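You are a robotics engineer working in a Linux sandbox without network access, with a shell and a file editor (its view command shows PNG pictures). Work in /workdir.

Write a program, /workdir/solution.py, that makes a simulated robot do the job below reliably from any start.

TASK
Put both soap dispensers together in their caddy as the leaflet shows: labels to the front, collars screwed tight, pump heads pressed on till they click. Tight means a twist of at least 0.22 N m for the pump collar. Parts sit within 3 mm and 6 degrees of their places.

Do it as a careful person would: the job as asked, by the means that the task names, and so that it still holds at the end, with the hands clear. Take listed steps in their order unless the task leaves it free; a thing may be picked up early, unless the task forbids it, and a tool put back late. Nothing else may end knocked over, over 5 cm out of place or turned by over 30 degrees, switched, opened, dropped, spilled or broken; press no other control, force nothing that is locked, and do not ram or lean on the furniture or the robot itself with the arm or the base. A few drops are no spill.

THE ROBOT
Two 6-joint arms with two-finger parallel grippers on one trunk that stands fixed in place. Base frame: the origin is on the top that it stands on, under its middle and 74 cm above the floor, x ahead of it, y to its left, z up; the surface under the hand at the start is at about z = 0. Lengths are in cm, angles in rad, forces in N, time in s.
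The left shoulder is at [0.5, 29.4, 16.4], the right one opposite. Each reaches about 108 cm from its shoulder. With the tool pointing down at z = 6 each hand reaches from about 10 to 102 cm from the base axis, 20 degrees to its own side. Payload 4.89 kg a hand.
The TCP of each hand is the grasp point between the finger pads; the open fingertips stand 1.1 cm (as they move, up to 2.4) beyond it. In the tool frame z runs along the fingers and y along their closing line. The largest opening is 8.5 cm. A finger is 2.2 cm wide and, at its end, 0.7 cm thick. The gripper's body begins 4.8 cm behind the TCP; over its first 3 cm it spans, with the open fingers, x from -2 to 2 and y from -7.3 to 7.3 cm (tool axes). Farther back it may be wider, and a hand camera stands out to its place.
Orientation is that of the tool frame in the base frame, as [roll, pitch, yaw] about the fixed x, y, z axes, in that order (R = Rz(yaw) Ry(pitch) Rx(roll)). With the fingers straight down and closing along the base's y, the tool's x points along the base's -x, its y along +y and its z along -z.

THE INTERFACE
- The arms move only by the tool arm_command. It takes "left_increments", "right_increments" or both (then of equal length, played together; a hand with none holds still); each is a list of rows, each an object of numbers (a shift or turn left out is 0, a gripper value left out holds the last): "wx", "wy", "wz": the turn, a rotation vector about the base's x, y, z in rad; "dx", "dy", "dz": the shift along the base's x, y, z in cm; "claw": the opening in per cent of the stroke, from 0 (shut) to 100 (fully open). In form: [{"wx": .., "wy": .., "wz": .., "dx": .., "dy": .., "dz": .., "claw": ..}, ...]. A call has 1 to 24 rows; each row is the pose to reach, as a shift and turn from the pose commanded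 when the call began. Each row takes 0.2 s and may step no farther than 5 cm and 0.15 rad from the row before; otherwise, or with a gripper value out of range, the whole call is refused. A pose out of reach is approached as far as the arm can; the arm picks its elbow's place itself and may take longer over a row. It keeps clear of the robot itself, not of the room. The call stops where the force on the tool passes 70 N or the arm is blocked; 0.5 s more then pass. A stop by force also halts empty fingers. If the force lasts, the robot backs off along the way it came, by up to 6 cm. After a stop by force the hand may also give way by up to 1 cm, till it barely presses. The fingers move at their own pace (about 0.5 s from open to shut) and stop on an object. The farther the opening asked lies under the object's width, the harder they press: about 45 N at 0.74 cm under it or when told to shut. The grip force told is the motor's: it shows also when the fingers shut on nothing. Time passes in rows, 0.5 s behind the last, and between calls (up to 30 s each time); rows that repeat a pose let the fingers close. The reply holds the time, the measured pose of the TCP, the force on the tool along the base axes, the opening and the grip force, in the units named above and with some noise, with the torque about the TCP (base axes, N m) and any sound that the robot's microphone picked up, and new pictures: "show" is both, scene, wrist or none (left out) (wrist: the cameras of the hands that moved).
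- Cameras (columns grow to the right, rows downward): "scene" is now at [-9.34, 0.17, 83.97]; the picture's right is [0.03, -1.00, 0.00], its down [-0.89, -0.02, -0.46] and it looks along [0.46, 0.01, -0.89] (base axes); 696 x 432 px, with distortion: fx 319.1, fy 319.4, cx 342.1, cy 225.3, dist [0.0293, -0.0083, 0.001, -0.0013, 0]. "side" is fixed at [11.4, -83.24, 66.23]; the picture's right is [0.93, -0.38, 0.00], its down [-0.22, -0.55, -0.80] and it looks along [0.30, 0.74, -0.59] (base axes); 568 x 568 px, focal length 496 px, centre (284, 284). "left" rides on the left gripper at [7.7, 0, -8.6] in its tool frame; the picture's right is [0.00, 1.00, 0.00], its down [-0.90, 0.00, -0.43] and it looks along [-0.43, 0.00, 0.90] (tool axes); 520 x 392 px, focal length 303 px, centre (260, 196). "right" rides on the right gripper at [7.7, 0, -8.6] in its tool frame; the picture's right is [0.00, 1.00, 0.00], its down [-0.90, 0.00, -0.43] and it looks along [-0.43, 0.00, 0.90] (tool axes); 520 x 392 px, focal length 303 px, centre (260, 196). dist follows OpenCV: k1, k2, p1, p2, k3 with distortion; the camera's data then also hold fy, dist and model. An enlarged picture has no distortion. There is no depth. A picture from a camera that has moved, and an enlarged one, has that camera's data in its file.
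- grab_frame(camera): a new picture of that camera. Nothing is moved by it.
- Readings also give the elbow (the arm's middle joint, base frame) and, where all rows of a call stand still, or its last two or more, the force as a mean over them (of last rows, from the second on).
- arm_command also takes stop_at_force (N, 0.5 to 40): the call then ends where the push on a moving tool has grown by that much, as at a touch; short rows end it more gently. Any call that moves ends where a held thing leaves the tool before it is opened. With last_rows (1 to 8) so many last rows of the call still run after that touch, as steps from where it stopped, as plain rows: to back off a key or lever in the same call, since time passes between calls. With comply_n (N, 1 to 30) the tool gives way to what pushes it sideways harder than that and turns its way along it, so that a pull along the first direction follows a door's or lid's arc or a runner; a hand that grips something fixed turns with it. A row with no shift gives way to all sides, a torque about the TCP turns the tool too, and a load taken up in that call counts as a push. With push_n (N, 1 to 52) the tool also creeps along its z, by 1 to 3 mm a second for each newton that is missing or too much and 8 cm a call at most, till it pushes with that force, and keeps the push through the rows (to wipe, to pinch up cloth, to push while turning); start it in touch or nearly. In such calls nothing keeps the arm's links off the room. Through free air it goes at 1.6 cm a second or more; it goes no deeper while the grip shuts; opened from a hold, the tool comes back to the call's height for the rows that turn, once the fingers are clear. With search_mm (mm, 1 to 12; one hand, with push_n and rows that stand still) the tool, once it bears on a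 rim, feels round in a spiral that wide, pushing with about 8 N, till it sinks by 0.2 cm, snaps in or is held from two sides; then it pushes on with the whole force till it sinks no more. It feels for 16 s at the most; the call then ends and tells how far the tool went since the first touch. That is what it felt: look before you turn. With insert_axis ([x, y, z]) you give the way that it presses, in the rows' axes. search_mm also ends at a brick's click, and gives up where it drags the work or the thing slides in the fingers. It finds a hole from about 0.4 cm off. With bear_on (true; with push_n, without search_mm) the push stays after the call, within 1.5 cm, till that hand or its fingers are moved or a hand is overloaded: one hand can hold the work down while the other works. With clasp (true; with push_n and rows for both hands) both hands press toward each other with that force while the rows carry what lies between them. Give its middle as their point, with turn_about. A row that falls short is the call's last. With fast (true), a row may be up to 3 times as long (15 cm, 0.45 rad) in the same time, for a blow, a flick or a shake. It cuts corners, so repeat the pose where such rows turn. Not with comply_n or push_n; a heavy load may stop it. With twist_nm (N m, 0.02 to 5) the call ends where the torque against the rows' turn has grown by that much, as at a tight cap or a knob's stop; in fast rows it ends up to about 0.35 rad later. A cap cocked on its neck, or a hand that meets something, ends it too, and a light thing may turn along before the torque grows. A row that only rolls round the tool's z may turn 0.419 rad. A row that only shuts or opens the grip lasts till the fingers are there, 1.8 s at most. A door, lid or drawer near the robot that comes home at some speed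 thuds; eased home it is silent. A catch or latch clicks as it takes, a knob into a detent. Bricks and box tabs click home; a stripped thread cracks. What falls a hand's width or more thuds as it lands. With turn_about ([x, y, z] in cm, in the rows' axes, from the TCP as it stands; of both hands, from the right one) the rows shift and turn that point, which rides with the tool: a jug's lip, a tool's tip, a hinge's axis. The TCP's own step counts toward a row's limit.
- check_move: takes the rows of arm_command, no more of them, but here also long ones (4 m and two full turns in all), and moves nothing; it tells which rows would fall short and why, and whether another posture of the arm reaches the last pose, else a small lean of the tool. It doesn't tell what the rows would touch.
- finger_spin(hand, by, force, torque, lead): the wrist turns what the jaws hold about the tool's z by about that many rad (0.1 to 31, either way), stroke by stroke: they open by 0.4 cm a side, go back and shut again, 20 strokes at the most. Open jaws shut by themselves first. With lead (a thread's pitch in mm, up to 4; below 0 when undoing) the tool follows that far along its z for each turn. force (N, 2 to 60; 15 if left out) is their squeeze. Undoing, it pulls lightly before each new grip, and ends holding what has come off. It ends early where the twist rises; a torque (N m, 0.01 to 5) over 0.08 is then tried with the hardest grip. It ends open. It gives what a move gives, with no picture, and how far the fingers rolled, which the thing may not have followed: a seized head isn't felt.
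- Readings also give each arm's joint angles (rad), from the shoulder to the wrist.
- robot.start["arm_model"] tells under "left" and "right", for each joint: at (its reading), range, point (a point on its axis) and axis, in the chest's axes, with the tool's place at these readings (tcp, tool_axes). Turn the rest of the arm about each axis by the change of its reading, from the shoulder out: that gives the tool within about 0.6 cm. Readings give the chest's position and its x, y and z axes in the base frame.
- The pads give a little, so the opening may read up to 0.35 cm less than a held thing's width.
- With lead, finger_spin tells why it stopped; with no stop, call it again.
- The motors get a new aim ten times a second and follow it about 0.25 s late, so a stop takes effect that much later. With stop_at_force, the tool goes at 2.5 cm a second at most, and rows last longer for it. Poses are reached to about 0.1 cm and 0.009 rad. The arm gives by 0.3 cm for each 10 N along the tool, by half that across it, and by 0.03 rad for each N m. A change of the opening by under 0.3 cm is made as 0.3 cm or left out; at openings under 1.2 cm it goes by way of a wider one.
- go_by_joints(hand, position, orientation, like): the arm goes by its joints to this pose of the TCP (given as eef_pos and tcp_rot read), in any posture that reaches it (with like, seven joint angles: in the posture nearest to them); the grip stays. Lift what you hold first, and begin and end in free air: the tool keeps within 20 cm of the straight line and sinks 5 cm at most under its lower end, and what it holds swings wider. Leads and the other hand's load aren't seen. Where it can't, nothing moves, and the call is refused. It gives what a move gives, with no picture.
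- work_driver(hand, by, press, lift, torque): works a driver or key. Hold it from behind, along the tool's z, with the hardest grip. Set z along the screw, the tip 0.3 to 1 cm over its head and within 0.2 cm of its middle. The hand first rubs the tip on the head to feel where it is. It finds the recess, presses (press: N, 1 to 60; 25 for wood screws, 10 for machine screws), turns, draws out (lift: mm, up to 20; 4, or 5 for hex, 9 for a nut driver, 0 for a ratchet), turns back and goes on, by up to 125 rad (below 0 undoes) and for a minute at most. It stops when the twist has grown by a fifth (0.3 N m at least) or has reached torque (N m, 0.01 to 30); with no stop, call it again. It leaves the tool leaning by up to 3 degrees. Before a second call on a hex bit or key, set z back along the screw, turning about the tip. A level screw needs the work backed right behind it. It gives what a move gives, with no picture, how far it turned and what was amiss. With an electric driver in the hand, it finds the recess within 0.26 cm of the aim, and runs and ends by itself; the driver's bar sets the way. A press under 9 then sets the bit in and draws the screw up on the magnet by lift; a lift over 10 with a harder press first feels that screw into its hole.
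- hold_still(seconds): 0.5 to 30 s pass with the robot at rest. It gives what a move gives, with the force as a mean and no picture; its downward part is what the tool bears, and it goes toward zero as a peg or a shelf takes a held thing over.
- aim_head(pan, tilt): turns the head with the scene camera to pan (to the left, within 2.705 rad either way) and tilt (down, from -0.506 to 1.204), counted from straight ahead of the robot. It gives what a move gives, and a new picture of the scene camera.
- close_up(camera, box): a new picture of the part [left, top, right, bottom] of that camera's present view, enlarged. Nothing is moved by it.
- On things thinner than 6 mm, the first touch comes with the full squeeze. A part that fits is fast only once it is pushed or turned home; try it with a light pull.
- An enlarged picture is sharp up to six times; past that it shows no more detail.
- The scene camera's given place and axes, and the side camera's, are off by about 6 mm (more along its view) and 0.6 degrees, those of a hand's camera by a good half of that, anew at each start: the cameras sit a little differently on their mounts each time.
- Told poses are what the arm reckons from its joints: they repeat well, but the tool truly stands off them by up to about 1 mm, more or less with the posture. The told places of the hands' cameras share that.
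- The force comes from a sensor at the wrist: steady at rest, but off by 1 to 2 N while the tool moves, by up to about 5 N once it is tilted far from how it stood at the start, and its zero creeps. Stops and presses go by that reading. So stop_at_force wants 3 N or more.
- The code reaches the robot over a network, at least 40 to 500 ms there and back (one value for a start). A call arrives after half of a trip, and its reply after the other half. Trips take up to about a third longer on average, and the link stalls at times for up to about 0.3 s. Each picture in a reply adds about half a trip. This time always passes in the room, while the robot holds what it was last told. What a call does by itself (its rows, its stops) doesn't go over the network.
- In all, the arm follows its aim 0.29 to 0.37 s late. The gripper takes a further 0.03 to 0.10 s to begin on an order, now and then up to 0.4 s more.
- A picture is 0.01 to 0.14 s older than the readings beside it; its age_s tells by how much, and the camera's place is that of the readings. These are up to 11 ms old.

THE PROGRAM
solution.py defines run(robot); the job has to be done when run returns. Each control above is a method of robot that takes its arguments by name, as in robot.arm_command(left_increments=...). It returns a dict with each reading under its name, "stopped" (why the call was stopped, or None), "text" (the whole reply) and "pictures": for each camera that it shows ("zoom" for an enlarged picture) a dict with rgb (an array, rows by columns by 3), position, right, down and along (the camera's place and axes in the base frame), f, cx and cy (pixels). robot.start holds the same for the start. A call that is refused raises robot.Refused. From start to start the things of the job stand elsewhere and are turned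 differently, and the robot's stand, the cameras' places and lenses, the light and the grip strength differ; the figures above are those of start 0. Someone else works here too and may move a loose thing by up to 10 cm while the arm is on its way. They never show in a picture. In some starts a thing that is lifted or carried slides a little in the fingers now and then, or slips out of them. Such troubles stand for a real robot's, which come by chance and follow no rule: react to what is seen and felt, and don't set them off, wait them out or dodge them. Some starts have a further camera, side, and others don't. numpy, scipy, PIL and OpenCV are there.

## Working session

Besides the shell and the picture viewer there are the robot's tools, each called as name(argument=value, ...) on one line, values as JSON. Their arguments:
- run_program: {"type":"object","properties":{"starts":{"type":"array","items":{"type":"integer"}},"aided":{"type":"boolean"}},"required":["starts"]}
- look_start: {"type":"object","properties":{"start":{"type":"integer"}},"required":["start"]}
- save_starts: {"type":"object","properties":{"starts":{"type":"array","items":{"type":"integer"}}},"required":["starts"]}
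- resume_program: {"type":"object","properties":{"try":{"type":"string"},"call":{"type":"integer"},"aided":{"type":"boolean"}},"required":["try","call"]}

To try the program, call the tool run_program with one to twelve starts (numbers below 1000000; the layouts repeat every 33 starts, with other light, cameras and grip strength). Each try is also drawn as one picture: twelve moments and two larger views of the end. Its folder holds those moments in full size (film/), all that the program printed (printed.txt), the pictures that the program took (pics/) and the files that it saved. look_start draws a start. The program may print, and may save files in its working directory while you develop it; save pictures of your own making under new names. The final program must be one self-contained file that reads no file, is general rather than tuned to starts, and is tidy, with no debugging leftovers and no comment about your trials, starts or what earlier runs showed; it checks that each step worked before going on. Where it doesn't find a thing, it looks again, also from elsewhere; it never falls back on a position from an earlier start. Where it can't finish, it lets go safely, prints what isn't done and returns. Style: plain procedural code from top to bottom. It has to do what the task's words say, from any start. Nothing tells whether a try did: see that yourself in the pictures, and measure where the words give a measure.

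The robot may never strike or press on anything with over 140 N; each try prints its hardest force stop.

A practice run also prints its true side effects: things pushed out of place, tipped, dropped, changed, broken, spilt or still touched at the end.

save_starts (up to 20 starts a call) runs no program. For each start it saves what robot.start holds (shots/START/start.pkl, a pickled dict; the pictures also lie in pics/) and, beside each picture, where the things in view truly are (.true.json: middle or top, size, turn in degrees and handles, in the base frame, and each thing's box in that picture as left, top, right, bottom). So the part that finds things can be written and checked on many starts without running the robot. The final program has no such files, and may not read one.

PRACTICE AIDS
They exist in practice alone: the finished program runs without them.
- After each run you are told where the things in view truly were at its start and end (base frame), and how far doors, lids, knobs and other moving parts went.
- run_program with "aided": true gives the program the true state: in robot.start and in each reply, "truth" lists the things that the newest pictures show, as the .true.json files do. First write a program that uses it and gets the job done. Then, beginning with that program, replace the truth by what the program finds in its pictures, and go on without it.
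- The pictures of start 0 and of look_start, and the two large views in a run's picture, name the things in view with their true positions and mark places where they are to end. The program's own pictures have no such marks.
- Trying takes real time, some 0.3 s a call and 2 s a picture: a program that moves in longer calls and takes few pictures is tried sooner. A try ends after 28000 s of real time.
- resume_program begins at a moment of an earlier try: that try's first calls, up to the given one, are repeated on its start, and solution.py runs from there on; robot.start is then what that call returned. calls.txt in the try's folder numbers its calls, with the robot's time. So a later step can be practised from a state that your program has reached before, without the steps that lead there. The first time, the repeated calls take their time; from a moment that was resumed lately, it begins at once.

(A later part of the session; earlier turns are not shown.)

run_program(starts=[0,10,24,28,1,6,11,14], aided=true)

```text
start 0: the program ran to its end; ended at 905 s after 398 calls; force stops 0; side effects: none; picture: runs/024_start0/film.png
truly, at the start (base frame, cm): soap caddy middle [31.6, -1.8, 1.8], turned -76.0 degrees; hand soap bottle middle [26.4, 8.6, 5.3], turned 103.0 degrees; neck seal middle [30.4, 34.0, 1.4], turned -135.0 degrees; pump insert middle [43.5, -20.5, 8.1], turned -90.0 degrees; stem sleeve middle [17.2, 4.9, 0.6], turned -58.0 degrees; dish soap bottle middle [43.7, 41.1, 6.1], turned -130.0 degrees; neck seal middle [26.9, 24.2, 1.4], turned 69.0 degrees; pump insert middle [43.5, -29.5, 8.1], turned -90.0 degrees; stem sleeve middle [20.7, -25.7, 0.6], turned 8.0 degrees; pump collar middle [28.0, -17.0, 2.0], turned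 -90.0 degrees; pump head middle [34.6, -20.5, 2.1], turned -90.0 degrees; pump collar middle [28.0, -33.0, 2.0], turned -90.0 degrees; pump head middle [34.6, -29.5, 2.1], turned -90.0 degrees; leaflet middle [58.3, 0.0, 13.3], turned -93.0 degrees; napkin middle [37.2, -53.3, 2.7], its own corners [[41.1, -53.1, 0.6], [45.0, -59.4, 2.5], [28.7, -66.2, 0.7], [29.4, -41.4, 4.4]], 36% lying open; linen basket middle [37.0, -55.5, 3.3], turned -90.0 degrees
truly, at the end (base frame, cm): soap caddy middle [31.1, -2.0, 1.8], turned -84.0 degrees; hand soap bottle middle [30.6, 2.6, 6.5], turned -85.0 degrees; neck seal middle [31.6, -6.6, 11.9], turned 154.0 degrees; pump insert middle [30.6, 2.5, 9.0], turned -93.0 degrees; stem sleeve middle [30.6, 2.5, 13.4], turned -71.0 degrees; dish soap bottle middle [31.6, -6.5, 6.5], turned -86.0 degrees; neck seal middle [30.6, 2.5, 11.9], turned 22.0 degrees; pump insert middle [31.6, -6.6, 9.0], turned -59.0 degrees; stem sleeve middle [31.6, -6.6, 13.4], turned 24.0 degrees; pump collar middle [31.6, -6.5, 11.8], turned -69.0 degrees; pump head middle [29.3, 2.4, 15.7], turned -83.0 degrees; pump collar middle [30.6, 2.6, 11.8], turned -103.0 degrees; pump head middle [30.3, -6.7, 15.6], turned -85.0 degrees; napkin middle [37.2, -53.3, 2.7], its own corners [[41.1, -53.1, 0.6], [45.0, -59.4, 2.5], [28.7, -66.2, 0.7], [29.4, -41.4, 4.4]], 36% lying open; linen basket middle [37.0, -55.5, 3.3], turned -90.0 degrees

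start 10: the program ran to its end; ended at 831 s after 371 calls; force stops 0; side effects: none; picture: runs/024_start10/film.png
truly, at the start (base frame, cm): soap caddy middle [28.5, -4.4, 1.8], turned -79.0 degrees; hand soap bottle middle [15.4, 17.7, 5.7], turned -144.0 degrees; neck seal middle [29.1, 22.4, 1.4], turned -69.0 degrees; pump insert middle [38.5, -25.5, 8.1], turned -90.0 degrees; stem sleeve middle [39.5, -15.0, 0.6], turned 7.0 degrees; dish soap bottle middle [32.2, 14.3, 6.7], turned -120.0 degrees; neck seal middle [26.0, 37.9, 0.4], turned -98.0 degrees; pump insert middle [38.5, -34.5, 8.1], turned -90.0 degrees; stem sleeve middle [15.8, -13.2, 0.6], turned 83.0 degrees; pump collar middle [22.3, -20.5, 2.0], turned -100.0 degrees; pump head middle [29.7, -25.5, 2.1], turned -90.0 degrees; pump collar middle [23.0, -38.0, 2.0], turned -90.0 degrees; pump head middle [29.7, -34.5, 2.1], turned -90.0 degrees; leaflet middle [53.7, -7.4, 13.3], turned -92.0 degrees; pump board middle [31.0, -30.0, 5.7], turned -90.0 degrees; napkin middle [32.3, -58.3, 2.7], its own corners [[36.1, -58.1, 0.6], [40.0, -64.4, 2.5], [23.7, -71.2, 0.7], [24.4, -46.4, 4.4]], 36% lying open
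truly, at the end (base frame, cm): soap caddy middle [28.5, -4.4, 1.8], turned -79.0 degrees; hand soap bottle middle [27.7, 0.1, 6.5], turned -81.0 degrees; neck seal middle [27.6, 0.1, 11.9], turned -107.0 degrees; pump insert middle [27.6, 0.1, 9.0], turned -55.0 degrees; stem sleeve middle [29.4, -8.9, 13.4], turned 19.0 degrees; dish soap bottle middle [29.4, -8.9, 6.5], turned -81.0 degrees; neck seal middle [29.4, -8.9, 11.9], turned -134.0 degrees; pump insert middle [29.4, -9.0, 9.0], turned -51.0 degrees; stem sleeve middle [27.6, 0.1, 13.4], turned 83.0 degrees; pump collar middle [27.7, 0.1, 11.8], turned -107.0 degrees; pump head middle [28.1, -9.2, 15.6], turned -80.0 degrees; pump collar middle [29.4, -8.9, 11.8], turned -85.0 degrees; pump head middle [26.3, -0.2, 15.6], turned -79.0 degrees; napkin middle [32.3, -58.3, 2.7], its own corners [[36.1, -58.1, 0.6], [40.0, -64.4, 2.5], [23.7, -71.2, 0.7], [24.4, -46.4, 4.4]], 36% lying open; linen basket middle [32.0, -60.5, 3.3], turned -90.0 degrees; pump board middle [31.0, -30.0, 5.7], turned -90.0 degrees

start 24: the program ran to its end; ended at 867 s after 450 calls; force stops 0; side effects: none; picture: runs/024_start24/film.png
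truly, at the start (base frame, cm): soap caddy middle [34.0, -1.7, 1.8], turned -91.0 degrees; hand soap bottle middle [21.0, 16.0, 5.7], turned 2.0 degrees; neck seal middle [30.6, 31.1, 1.4], turned -84.0 degrees; pump insert middle [41.0, -19.1, 8.1], turned -86.0 degrees; stem sleeve middle [41.6, -6.3, 0.6], turned -66.0 degrees; dish soap bottle middle [21.7, 40.8, 2.7], turned 15.0 degrees; neck seal middle [41.0, 23.5, 1.4], turned 55.0 degrees; pump insert middle [41.6, -28.1, 8.1], turned -86.0 degrees; stem sleeve middle [48.3, -28.2, 0.6], turned -43.0 degrees; pump collar middle [25.3, -16.6, 2.0], turned -86.0 degrees; pump head middle [32.2, -19.7, 2.1], turned -86.0 degrees; pump collar middle [26.3, -32.6, 2.0], turned -86.0 degrees; pump head middle [32.8, -28.7, 2.1], turned -86.0 degrees; leaflet middle [60.8, 0.2, 13.3], turned -88.0 degrees; pump board middle [33.8, -24.1, 5.7], turned -86.0 degrees; bottle board middle [32.9, 25.2, 0.7], turned -80.0 degrees
truly, at the end (base frame, cm): soap caddy middle [34.0, -1.7, 1.8], turned -91.0 degrees; hand soap bottle middle [34.1, 2.9, 6.5], turned -93.0 degrees; neck seal middle [34.1, 2.9, 11.9], turned -131.0 degrees; pump insert middle [33.9, -6.3, 9.0], turned -68.0 degrees; stem sleeve middle [34.0, 2.9, 13.4], turned -61.0 degrees; dish soap bottle middle [33.9, -6.3, 6.5], turned -94.0 degrees; neck seal middle [33.9, -6.3, 11.9], turned 3.0 degrees; pump insert middle [34.1, 2.9, 9.0], turned -49.0 degrees; stem sleeve middle [33.9, -6.4, 13.4], turned -50.0 degrees; pump collar middle [34.1, 2.9, 11.8], turned -95.0 degrees; pump head middle [32.8, 3.2, 15.7], turned -102.0 degrees; pump collar middle [33.9, -6.3, 11.8], turned -84.0 degrees; pump head middle [32.6, -6.3, 15.7], turned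 -92.0 degrees; napkin middle [37.3, -53.3, 2.7], its own corners [[41.1, -53.1, 0.6], [45.0, -59.4, 2.5], [28.7, -66.2, 0.7], [29.4, -41.4, 4.4]], 36% lying open; linen basket middle [37.0, -55.5, 3.3], turned -90.0 degrees
849 s: the head does not sit as it should

start 28: the program ran to its end; ended at 334 s after 185 calls; force stops 0; side effects: none; picture: runs/024_start28/film.png
truly, at the start (base frame, cm): soap caddy middle [28.3, -4.4, 1.8], turned -107.0 degrees; hand soap bottle middle [15.3, 1.2, 5.7], turned -160.0 degrees; neck seal middle [13.2, 8.3, 0.4], turned 162.0 degrees; pump insert middle [37.3, -25.3, 8.1], turned -94.0 degrees; stem sleeve middle [39.6, -14.3, 0.6], turned -103.0 degrees; dish soap bottle middle [49.9, 25.5, 2.7], turned -101.0 degrees; neck seal middle [23.2, 29.5, 1.0], turned -180.0 degrees; pump insert middle [36.8, -34.2, 8.1], turned -94.0 degrees; stem sleeve middle [11.1, -16.7, 0.6], turned 154.0 degrees; pump collar middle [22.1, -20.8, 2.0], turned -94.0 degrees; pump head middle [28.5, -24.7, 2.1], turned -94.0 degrees; pump collar middle [19.0, -37.5, 2.0], turned 16.0 degrees; pump head middle [27.9, -33.7, 2.1], turned -94.0 degrees; leaflet middle [52.0, -5.0, 13.3], turned -90.0 degrees; napkin middle [32.3, -58.3, 2.7], its own corners [[36.1, -58.1, 0.6], [40.0, -64.4, 2.5], [23.7, -71.2, 0.7], [24.4, -46.4, 4.4]], 36% lying open; linen basket middle [32.0, -60.5, 3.3], turned -90.0 degrees
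truly, at the end (base frame, cm): soap caddy middle [28.3, -4.4, 1.8], turned -107.0 degrees; hand soap bottle middle [29.7, 0.0, 6.5], turned -107.0 degrees; neck seal middle [29.7, 0.0, 11.9], turned 173.0 degrees; pump insert middle [37.3, -25.3, 8.1], turned -94.0 degrees; stem sleeve middle [39.6, -14.3, 0.6], turned -103.0 degrees; dish soap bottle middle [26.8, -8.7, 6.5], turned -108.0 degrees; neck seal middle [23.2, 29.5, 1.0], turned -180.0 degrees; pump insert middle [36.8, -34.2, 8.1], turned -94.0 degrees; stem sleeve middle [11.1, -16.7, 0.6], turned 154.0 degrees; pump collar middle [22.1, -20.8, 2.0], turned -94.0 degrees; pump head middle [28.5, -24.7, 2.1], turned -94.0 degrees; pump collar middle [19.0, -37.5, 2.0], turned 16.0 degrees; pump head middle [27.9, -33.7, 2.1], turned -94.0 degrees; leaflet middle [52.0, -5.0, 13.3], turned -90.0 degrees; bottle board middle [30.0, 19.0, 0.7], turned -90.0 degrees; pump board middle [29.6, -29.3, 5.7], turned -94.0 degrees
333 s: the seal cannot be reached
333 s: the seal cannot be reached
333 s: the seal cannot be reached
333 s: the seal cannot be reached

start 1: the program ran to its end; ended at 858 s after 443 calls; force stops 0; side effects: none; picture: runs/024_start1/film.png
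truly, at the start (base frame, cm): soap caddy middle [34.0, 10.0, 1.8], turned -90.0 degrees; hand soap bottle middle [19.6, 5.2, 5.7], turned -55.0 degrees; neck seal middle [43.2, 38.1, 0.9], turned 110.0 degrees; pump insert middle [43.5, -10.5, 8.1], turned -90.0 degrees; stem sleeve middle [20.1, -2.7, 0.6], turned 57.0 degrees; dish soap bottle middle [34.3, 25.9, 6.7], turned -7.0 degrees; neck seal middle [44.6, 14.6, 0.4], turned 87.0 degrees; pump insert middle [43.5, -19.5, 8.1], turned -90.0 degrees; stem sleeve middle [33.0, -2.4, 0.6], turned -60.0 degrees; pump collar middle [28.0, -7.0, 2.0], turned -90.0 degrees; pump head middle [34.6, -10.5, 2.1], turned -90.0 degrees; pump collar middle [26.8, -22.2, 2.0], turned -109.0 degrees; pump head middle [34.6, -19.5, 2.1], turned -90.0 degrees; leaflet middle [59.8, 8.0, 13.3], turned -93.0 degrees; bottle board middle [32.4, 32.3, 0.7], turned -91.0 degrees; pump board middle [36.0, -15.0, 5.7], turned -90.0 degrees
truly, at the end (base frame, cm): soap caddy middle [34.0, 10.0, 1.8], turned -90.0 degrees; hand soap bottle middle [34.0, 14.6, 6.5], turned -92.0 degrees; neck seal middle [34.0, 5.4, 11.9], turned 68.0 degrees; pump insert middle [34.0, 5.4, 9.0], turned -94.0 degrees; stem sleeve middle [34.1, 5.4, 13.4], turned 43.0 degrees; dish soap bottle middle [34.0, 5.4, 6.5], turned -92.0 degrees; neck seal middle [34.0, 14.6, 11.9], turned 73.0 degrees; pump insert middle [34.0, 14.6, 9.0], turned -82.0 degrees; stem sleeve middle [33.9, 14.6, 13.4], turned -53.0 degrees; pump collar middle [34.0, 14.6, 11.8], turned -78.0 degrees; pump head middle [32.7, 5.4, 15.6], turned -91.0 degrees; pump collar middle [34.0, 5.4, 11.8], turned 75.0 degrees; pump head middle [32.6, 14.7, 15.7], turned -92.0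 degrees; napkin middle [37.2, -43.3, 2.7], its own corners [[41.1, -43.1, 0.6], [45.0, -49.4, 2.5], [28.7, -56.2, 0.7], [29.4, -31.4, 4.4]], 36% lying open; linen basket middle [37.0, -45.5, 3.3], turned -90.0 degrees; bottle board middle [32.4, 32.4, 0.7], turned -91.0 degrees
174 s: the green bottle slipped out of the fingers

start 6: the program ran to its end; ended at 851 s after 423 calls; force stops 0; side effects: none; picture: runs/024_start6/film.png
truly, at the start (base frame, cm): soap caddy middle [35.1, 19.9, 1.8], turned -89.0 degrees; hand soap bottle middle [24.6, 15.8, 5.7], turned 69.0 degrees; neck seal middle [45.8, 52.2, 0.9], turned -143.0 degrees; pump insert middle [41.3, 0.9, 8.1], turned -89.0 degrees; stem sleeve middle [25.8, -8.4, 1.6], turned -72.0 degrees; dish soap bottle middle [36.9, 52.6, 6.7], turned 31.0 degrees; neck seal middle [18.4, 24.0, 0.4], turned -68.0 degrees; pump insert middle [41.5, -8.1, 8.1], turned -89.0 degrees; stem sleeve middle [37.7, 3.9, 1.6], turned -67.0 degrees; pump collar middle [25.7, 4.1, 2.0], turned -89.0 degrees; pump head middle [32.4, 0.7, 2.1], turned -89.0 degrees; pump collar middle [25.2, -12.9, 2.0], turned 171.0 degrees; pump head middle [32.6, -8.3, 2.1], turned -89.0 degrees; pump board middle [33.9, -3.8, 5.7], turned -89.0 degrees; leaflet middle [57.3, 20.7, 13.3], turned -89.0 degrees; napkin middle [37.2, -33.3, 2.7], its own corners [[41.1, -33.1, 0.6], [45.0, -39.4, 2.5], [28.7, -46.2, 0.7], [29.4, -21.4, 4.4]], 36% lying open
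truly, at the end (base frame, cm): soap caddy middle [35.1, 19.9, 1.8], turned -90.0 degrees; hand soap bottle middle [35.1, 24.6, 6.5], turned -91.0 degrees; neck seal middle [35.2, 15.3, 11.9], turned 154.0 degrees; pump insert middle [35.2, 15.3, 9.0], turned -80.0 degrees; stem sleeve middle [35.2, 15.4, 13.4], turned -58.0 degrees; dish soap bottle middle [35.1, 15.3, 6.5], turned -92.0 degrees; neck seal middle [35.1, 24.5, 11.9], turned -88.0 degrees; pump insert middle [35.1, 24.6, 9.0], turned -61.0 degrees; stem sleeve middle [35.1, 24.6, 13.4], turned -49.0 degrees; pump collar middle [35.1, 24.6, 11.8], turned 174.0 degrees; pump head middle [33.8, 15.3, 15.7], turned -90.0 degrees; pump collar middle [35.1, 15.3, 11.8], turned 17.0 degrees; pump head middle [33.8, 24.6, 15.7], turned -92.0 degrees; napkin middle [37.2, -33.3, 2.7], its own corners [[41.1, -33.1, 0.6], [45.0, -39.4, 2.5], [28.7, -46.2, 0.7], [29.4, -21.4, 4.4]], 36% lying open; linen basket middle [37.0, -35.5, 3.3], turned -90.0 degrees; bottle board middle [35.0, 44.0, 0.7], turned -90.0 degrees
700 s: the sleeve is not where it was seen

start 11: the program ran to its end; ended at 766 s after 411 calls; force stops 0; side effects: none; picture: runs/024_start11/film.png
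truly, at the start (base frame, cm): soap caddy middle [32.4, 18.2, 1.8], turned -88.0 degrees; hand soap bottle middle [32.4, 32.2, 6.4], turned 44.0 degrees; neck seal middle [21.4, 32.8, 0.4], turned -36.0 degrees; pump insert middle [42.4, -0.4, 8.1], turned -89.0 degrees; stem sleeve middle [24.4, 19.1, 0.6], turned -3.0 degrees; dish soap bottle middle [20.4, 45.0, 5.7], turned -12.0 degrees; neck seal middle [38.0, 62.3, 0.4], turned 167.0 degrees; pump insert middle [42.6, -9.4, 8.1], turned -89.0 degrees; stem sleeve middle [19.1, 17.0, 0.6], turned -111.0 degrees; pump collar middle [25.5, 0.9, 2.0], turned -3.0 degrees; pump head middle [34.9, -0.7, 2.1], turned -22.0 degrees; pump collar middle [27.2, -13.2, 2.0], turned -89.0 degrees; pump head middle [33.8, -9.5, 2.1], turned -89.0 degrees; pump board middle [35.0, -5.0, 5.7], turned -89.0 degrees; leaflet middle [60.7, 20.1, 13.3], turned -100.0 degrees; bottle board middle [35.0, 44.0, 0.7], turned -90.0 degrees
truly, at the end (base frame, cm): soap caddy middle [32.4, 18.2, 1.8], turned -88.0 degrees; hand soap bottle middle [32.3, 22.8, 6.5], turned -88.0 degrees; neck seal middle [32.3, 22.7, 11.9], turned -54.0 degrees; pump insert middle [47.0, 14.3, 2.8], turned 170.0 degrees; stem sleeve middle [47.8, 29.3, 0.6], turned 115.0 degrees; dish soap bottle middle [46.6, 11.8, 2.7], turned 170.0 degrees; pump insert middle [32.3, 22.8, 9.0], turned -60.0 degrees; stem sleeve middle [32.3, 22.8, 13.4], turned -79.0 degrees; pump collar middle [47.5, 17.1, 2.7], turned 170.0 degrees; pump head middle [32.9, 11.9, 2.9], turned -83.0 degrees; pump collar middle [32.3, 22.8, 11.8], turned -86.0 degrees; pump head middle [30.9, 22.7, 15.7], turned -86.0 degrees; pump board middle [35.1, -5.0, 5.7], turned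 -89.0 degrees; leaflet middle [60.7, 20.1, 13.3], turned -100.0 degrees; bottle board middle [35.0, 44.0, 0.7], turned -90.0 degrees; napkin middle [37.2, -33.3, 2.7], its own corners [[41.1, -33.1, 0.6], [45.0, -39.4, 2.5], [28.7, -46.2, 0.7], [29.4, -21.4, 4.4]], 36% lying open
712 s: the left arm was held up
714 s: the left arm was held up on its way
763 s: the head does not sit as it should
765 s: the head is not where it was seen

start 14: the program ran to its end; ended at 757 s after 388 calls; force stops 0; side effects: none; picture: runs/024_start14/film.png
truly, at the start (base frame, cm): soap caddy middle [35.3, -0.7, 1.8], turned -88.0 degrees; hand soap bottle middle [27.5, 37.3, 5.7], turned -90.0 degrees; neck seal middle [35.2, 18.6, 1.4], turned -40.0 degrees; pump insert middle [42.0, -20.5, 8.1], turned -89.0 degrees; stem sleeve middle [44.0, 6.7, 0.6], turned 98.0 degrees; dish soap bottle middle [18.6, 11.2, 5.7], turned 38.0 degrees; neck seal middle [36.2, 29.9, 1.4], turned -154.0 degrees; pump insert middle [42.1, -29.5, 8.1], turned -89.0 degrees; stem sleeve middle [40.5, -34.1, 1.6], turned 20.0 degrees; pump collar middle [26.5, -17.1, 2.0], turned -89.0 degrees; pump head middle [33.1, -19.6, 2.1], turned 39.0 degrees; pump collar middle [26.6, -33.1, 2.0], turned -89.0 degrees; pump head middle [33.3, -29.6, 2.1], turned -89.0 degrees; pump board middle [34.6, -25.0, 5.7], turned -89.0 degrees; napkin middle [37.3, -53.3, 2.7], its own corners [[41.1, -53.1, 0.6], [45.0, -59.4, 2.5], [28.7, -66.2, 0.7], [29.4, -41.4, 4.4]], 36% lying open; leaflet middle [57.5, -1.3, 13.3], turned -90.0 degrees
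truly, at the end (base frame, cm): soap caddy middle [35.1, -0.5, 1.8], turned -86.0 degrees; hand soap bottle middle [34.8, 4.1, 6.5], turned -89.0 degrees; neck seal middle [34.8, 4.0, 11.9], turned -59.0 degrees; pump insert middle [35.4, -5.1, 9.0], turned -86.0 degrees; stem sleeve middle [35.4, -5.1, 13.4], turned 102.0 degrees; dish soap bottle middle [35.4, -5.1, 6.5], turned -88.0 degrees; neck seal middle [35.4, -5.1, 11.9], turned 162.0 degrees; pump insert middle [34.8, 4.0, 9.0], turned -58.0 degrees; stem sleeve middle [34.8, 4.0, 13.4], turned 65.0 degrees; pump collar middle [34.8, 4.1, 11.8], turned 114.0 degrees; pump head middle [33.5, 3.9, 15.7], turned -87.0 degrees; pump collar middle [35.4, -5.1, 11.8], turned -83.0 degrees; pump head middle [34.1, -5.1, 15.7], turned -89.0 degrees; napkin middle [37.3, -53.3, 2.7], its own corners [[41.1, -53.1, 0.6], [45.0, -59.4, 2.5], [28.7, -66.2, 0.7], [29.4, -41.4, 4.4]], 36% lying open; linen basket middle [37.0, -55.5, 3.3], turned -90.0 degrees
```

```bash
cd /workdir && ls && wc -l src/*.py && ls runs | tail -20
```

```text
__pycache__
base.py
cv1.py
dev.py
e1.py
e2.py
e3.py
e4.py
e5.py
e6.py
e7.py
e8.py
e9.py
ed.py
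gv.py
kall.sh
kin.py
kst.py
kwhy.py
mk.sh
o1.txt
o2.txt
pics
probe_fit.py
probe_load.py
probe_tail.py
runs
sh.py
sheet.py
shots
solution.py
src
src_old
start0
t_bot.py
t_cal.py
t_dim.py
t_dimb.py
t_fin.py
t_fix.py
t_res.py
t_ring.py
t_small.py
t_sp.py
tab.py
tab2.py
v
  274 src/a_geometry.py
  219 src/b_vision.py
  176 src/c_find.py
  227 src/d_arms.py
  141 src/e_moves.py
  118 src/f_survey.py
  222 src/g_handle.py
  262 src/h_steps.py
  139 src/z_dev.py
 1778 total
021_start9
022_start10
022_start12
022_start7
023_start16
023_start24
023_start26
023_start28
023_start32
023_start5
023_start8
023_start9
024_start0
024_start1
024_start10
024_start11
024_start14
024_start24
024_start28
024_start6
```

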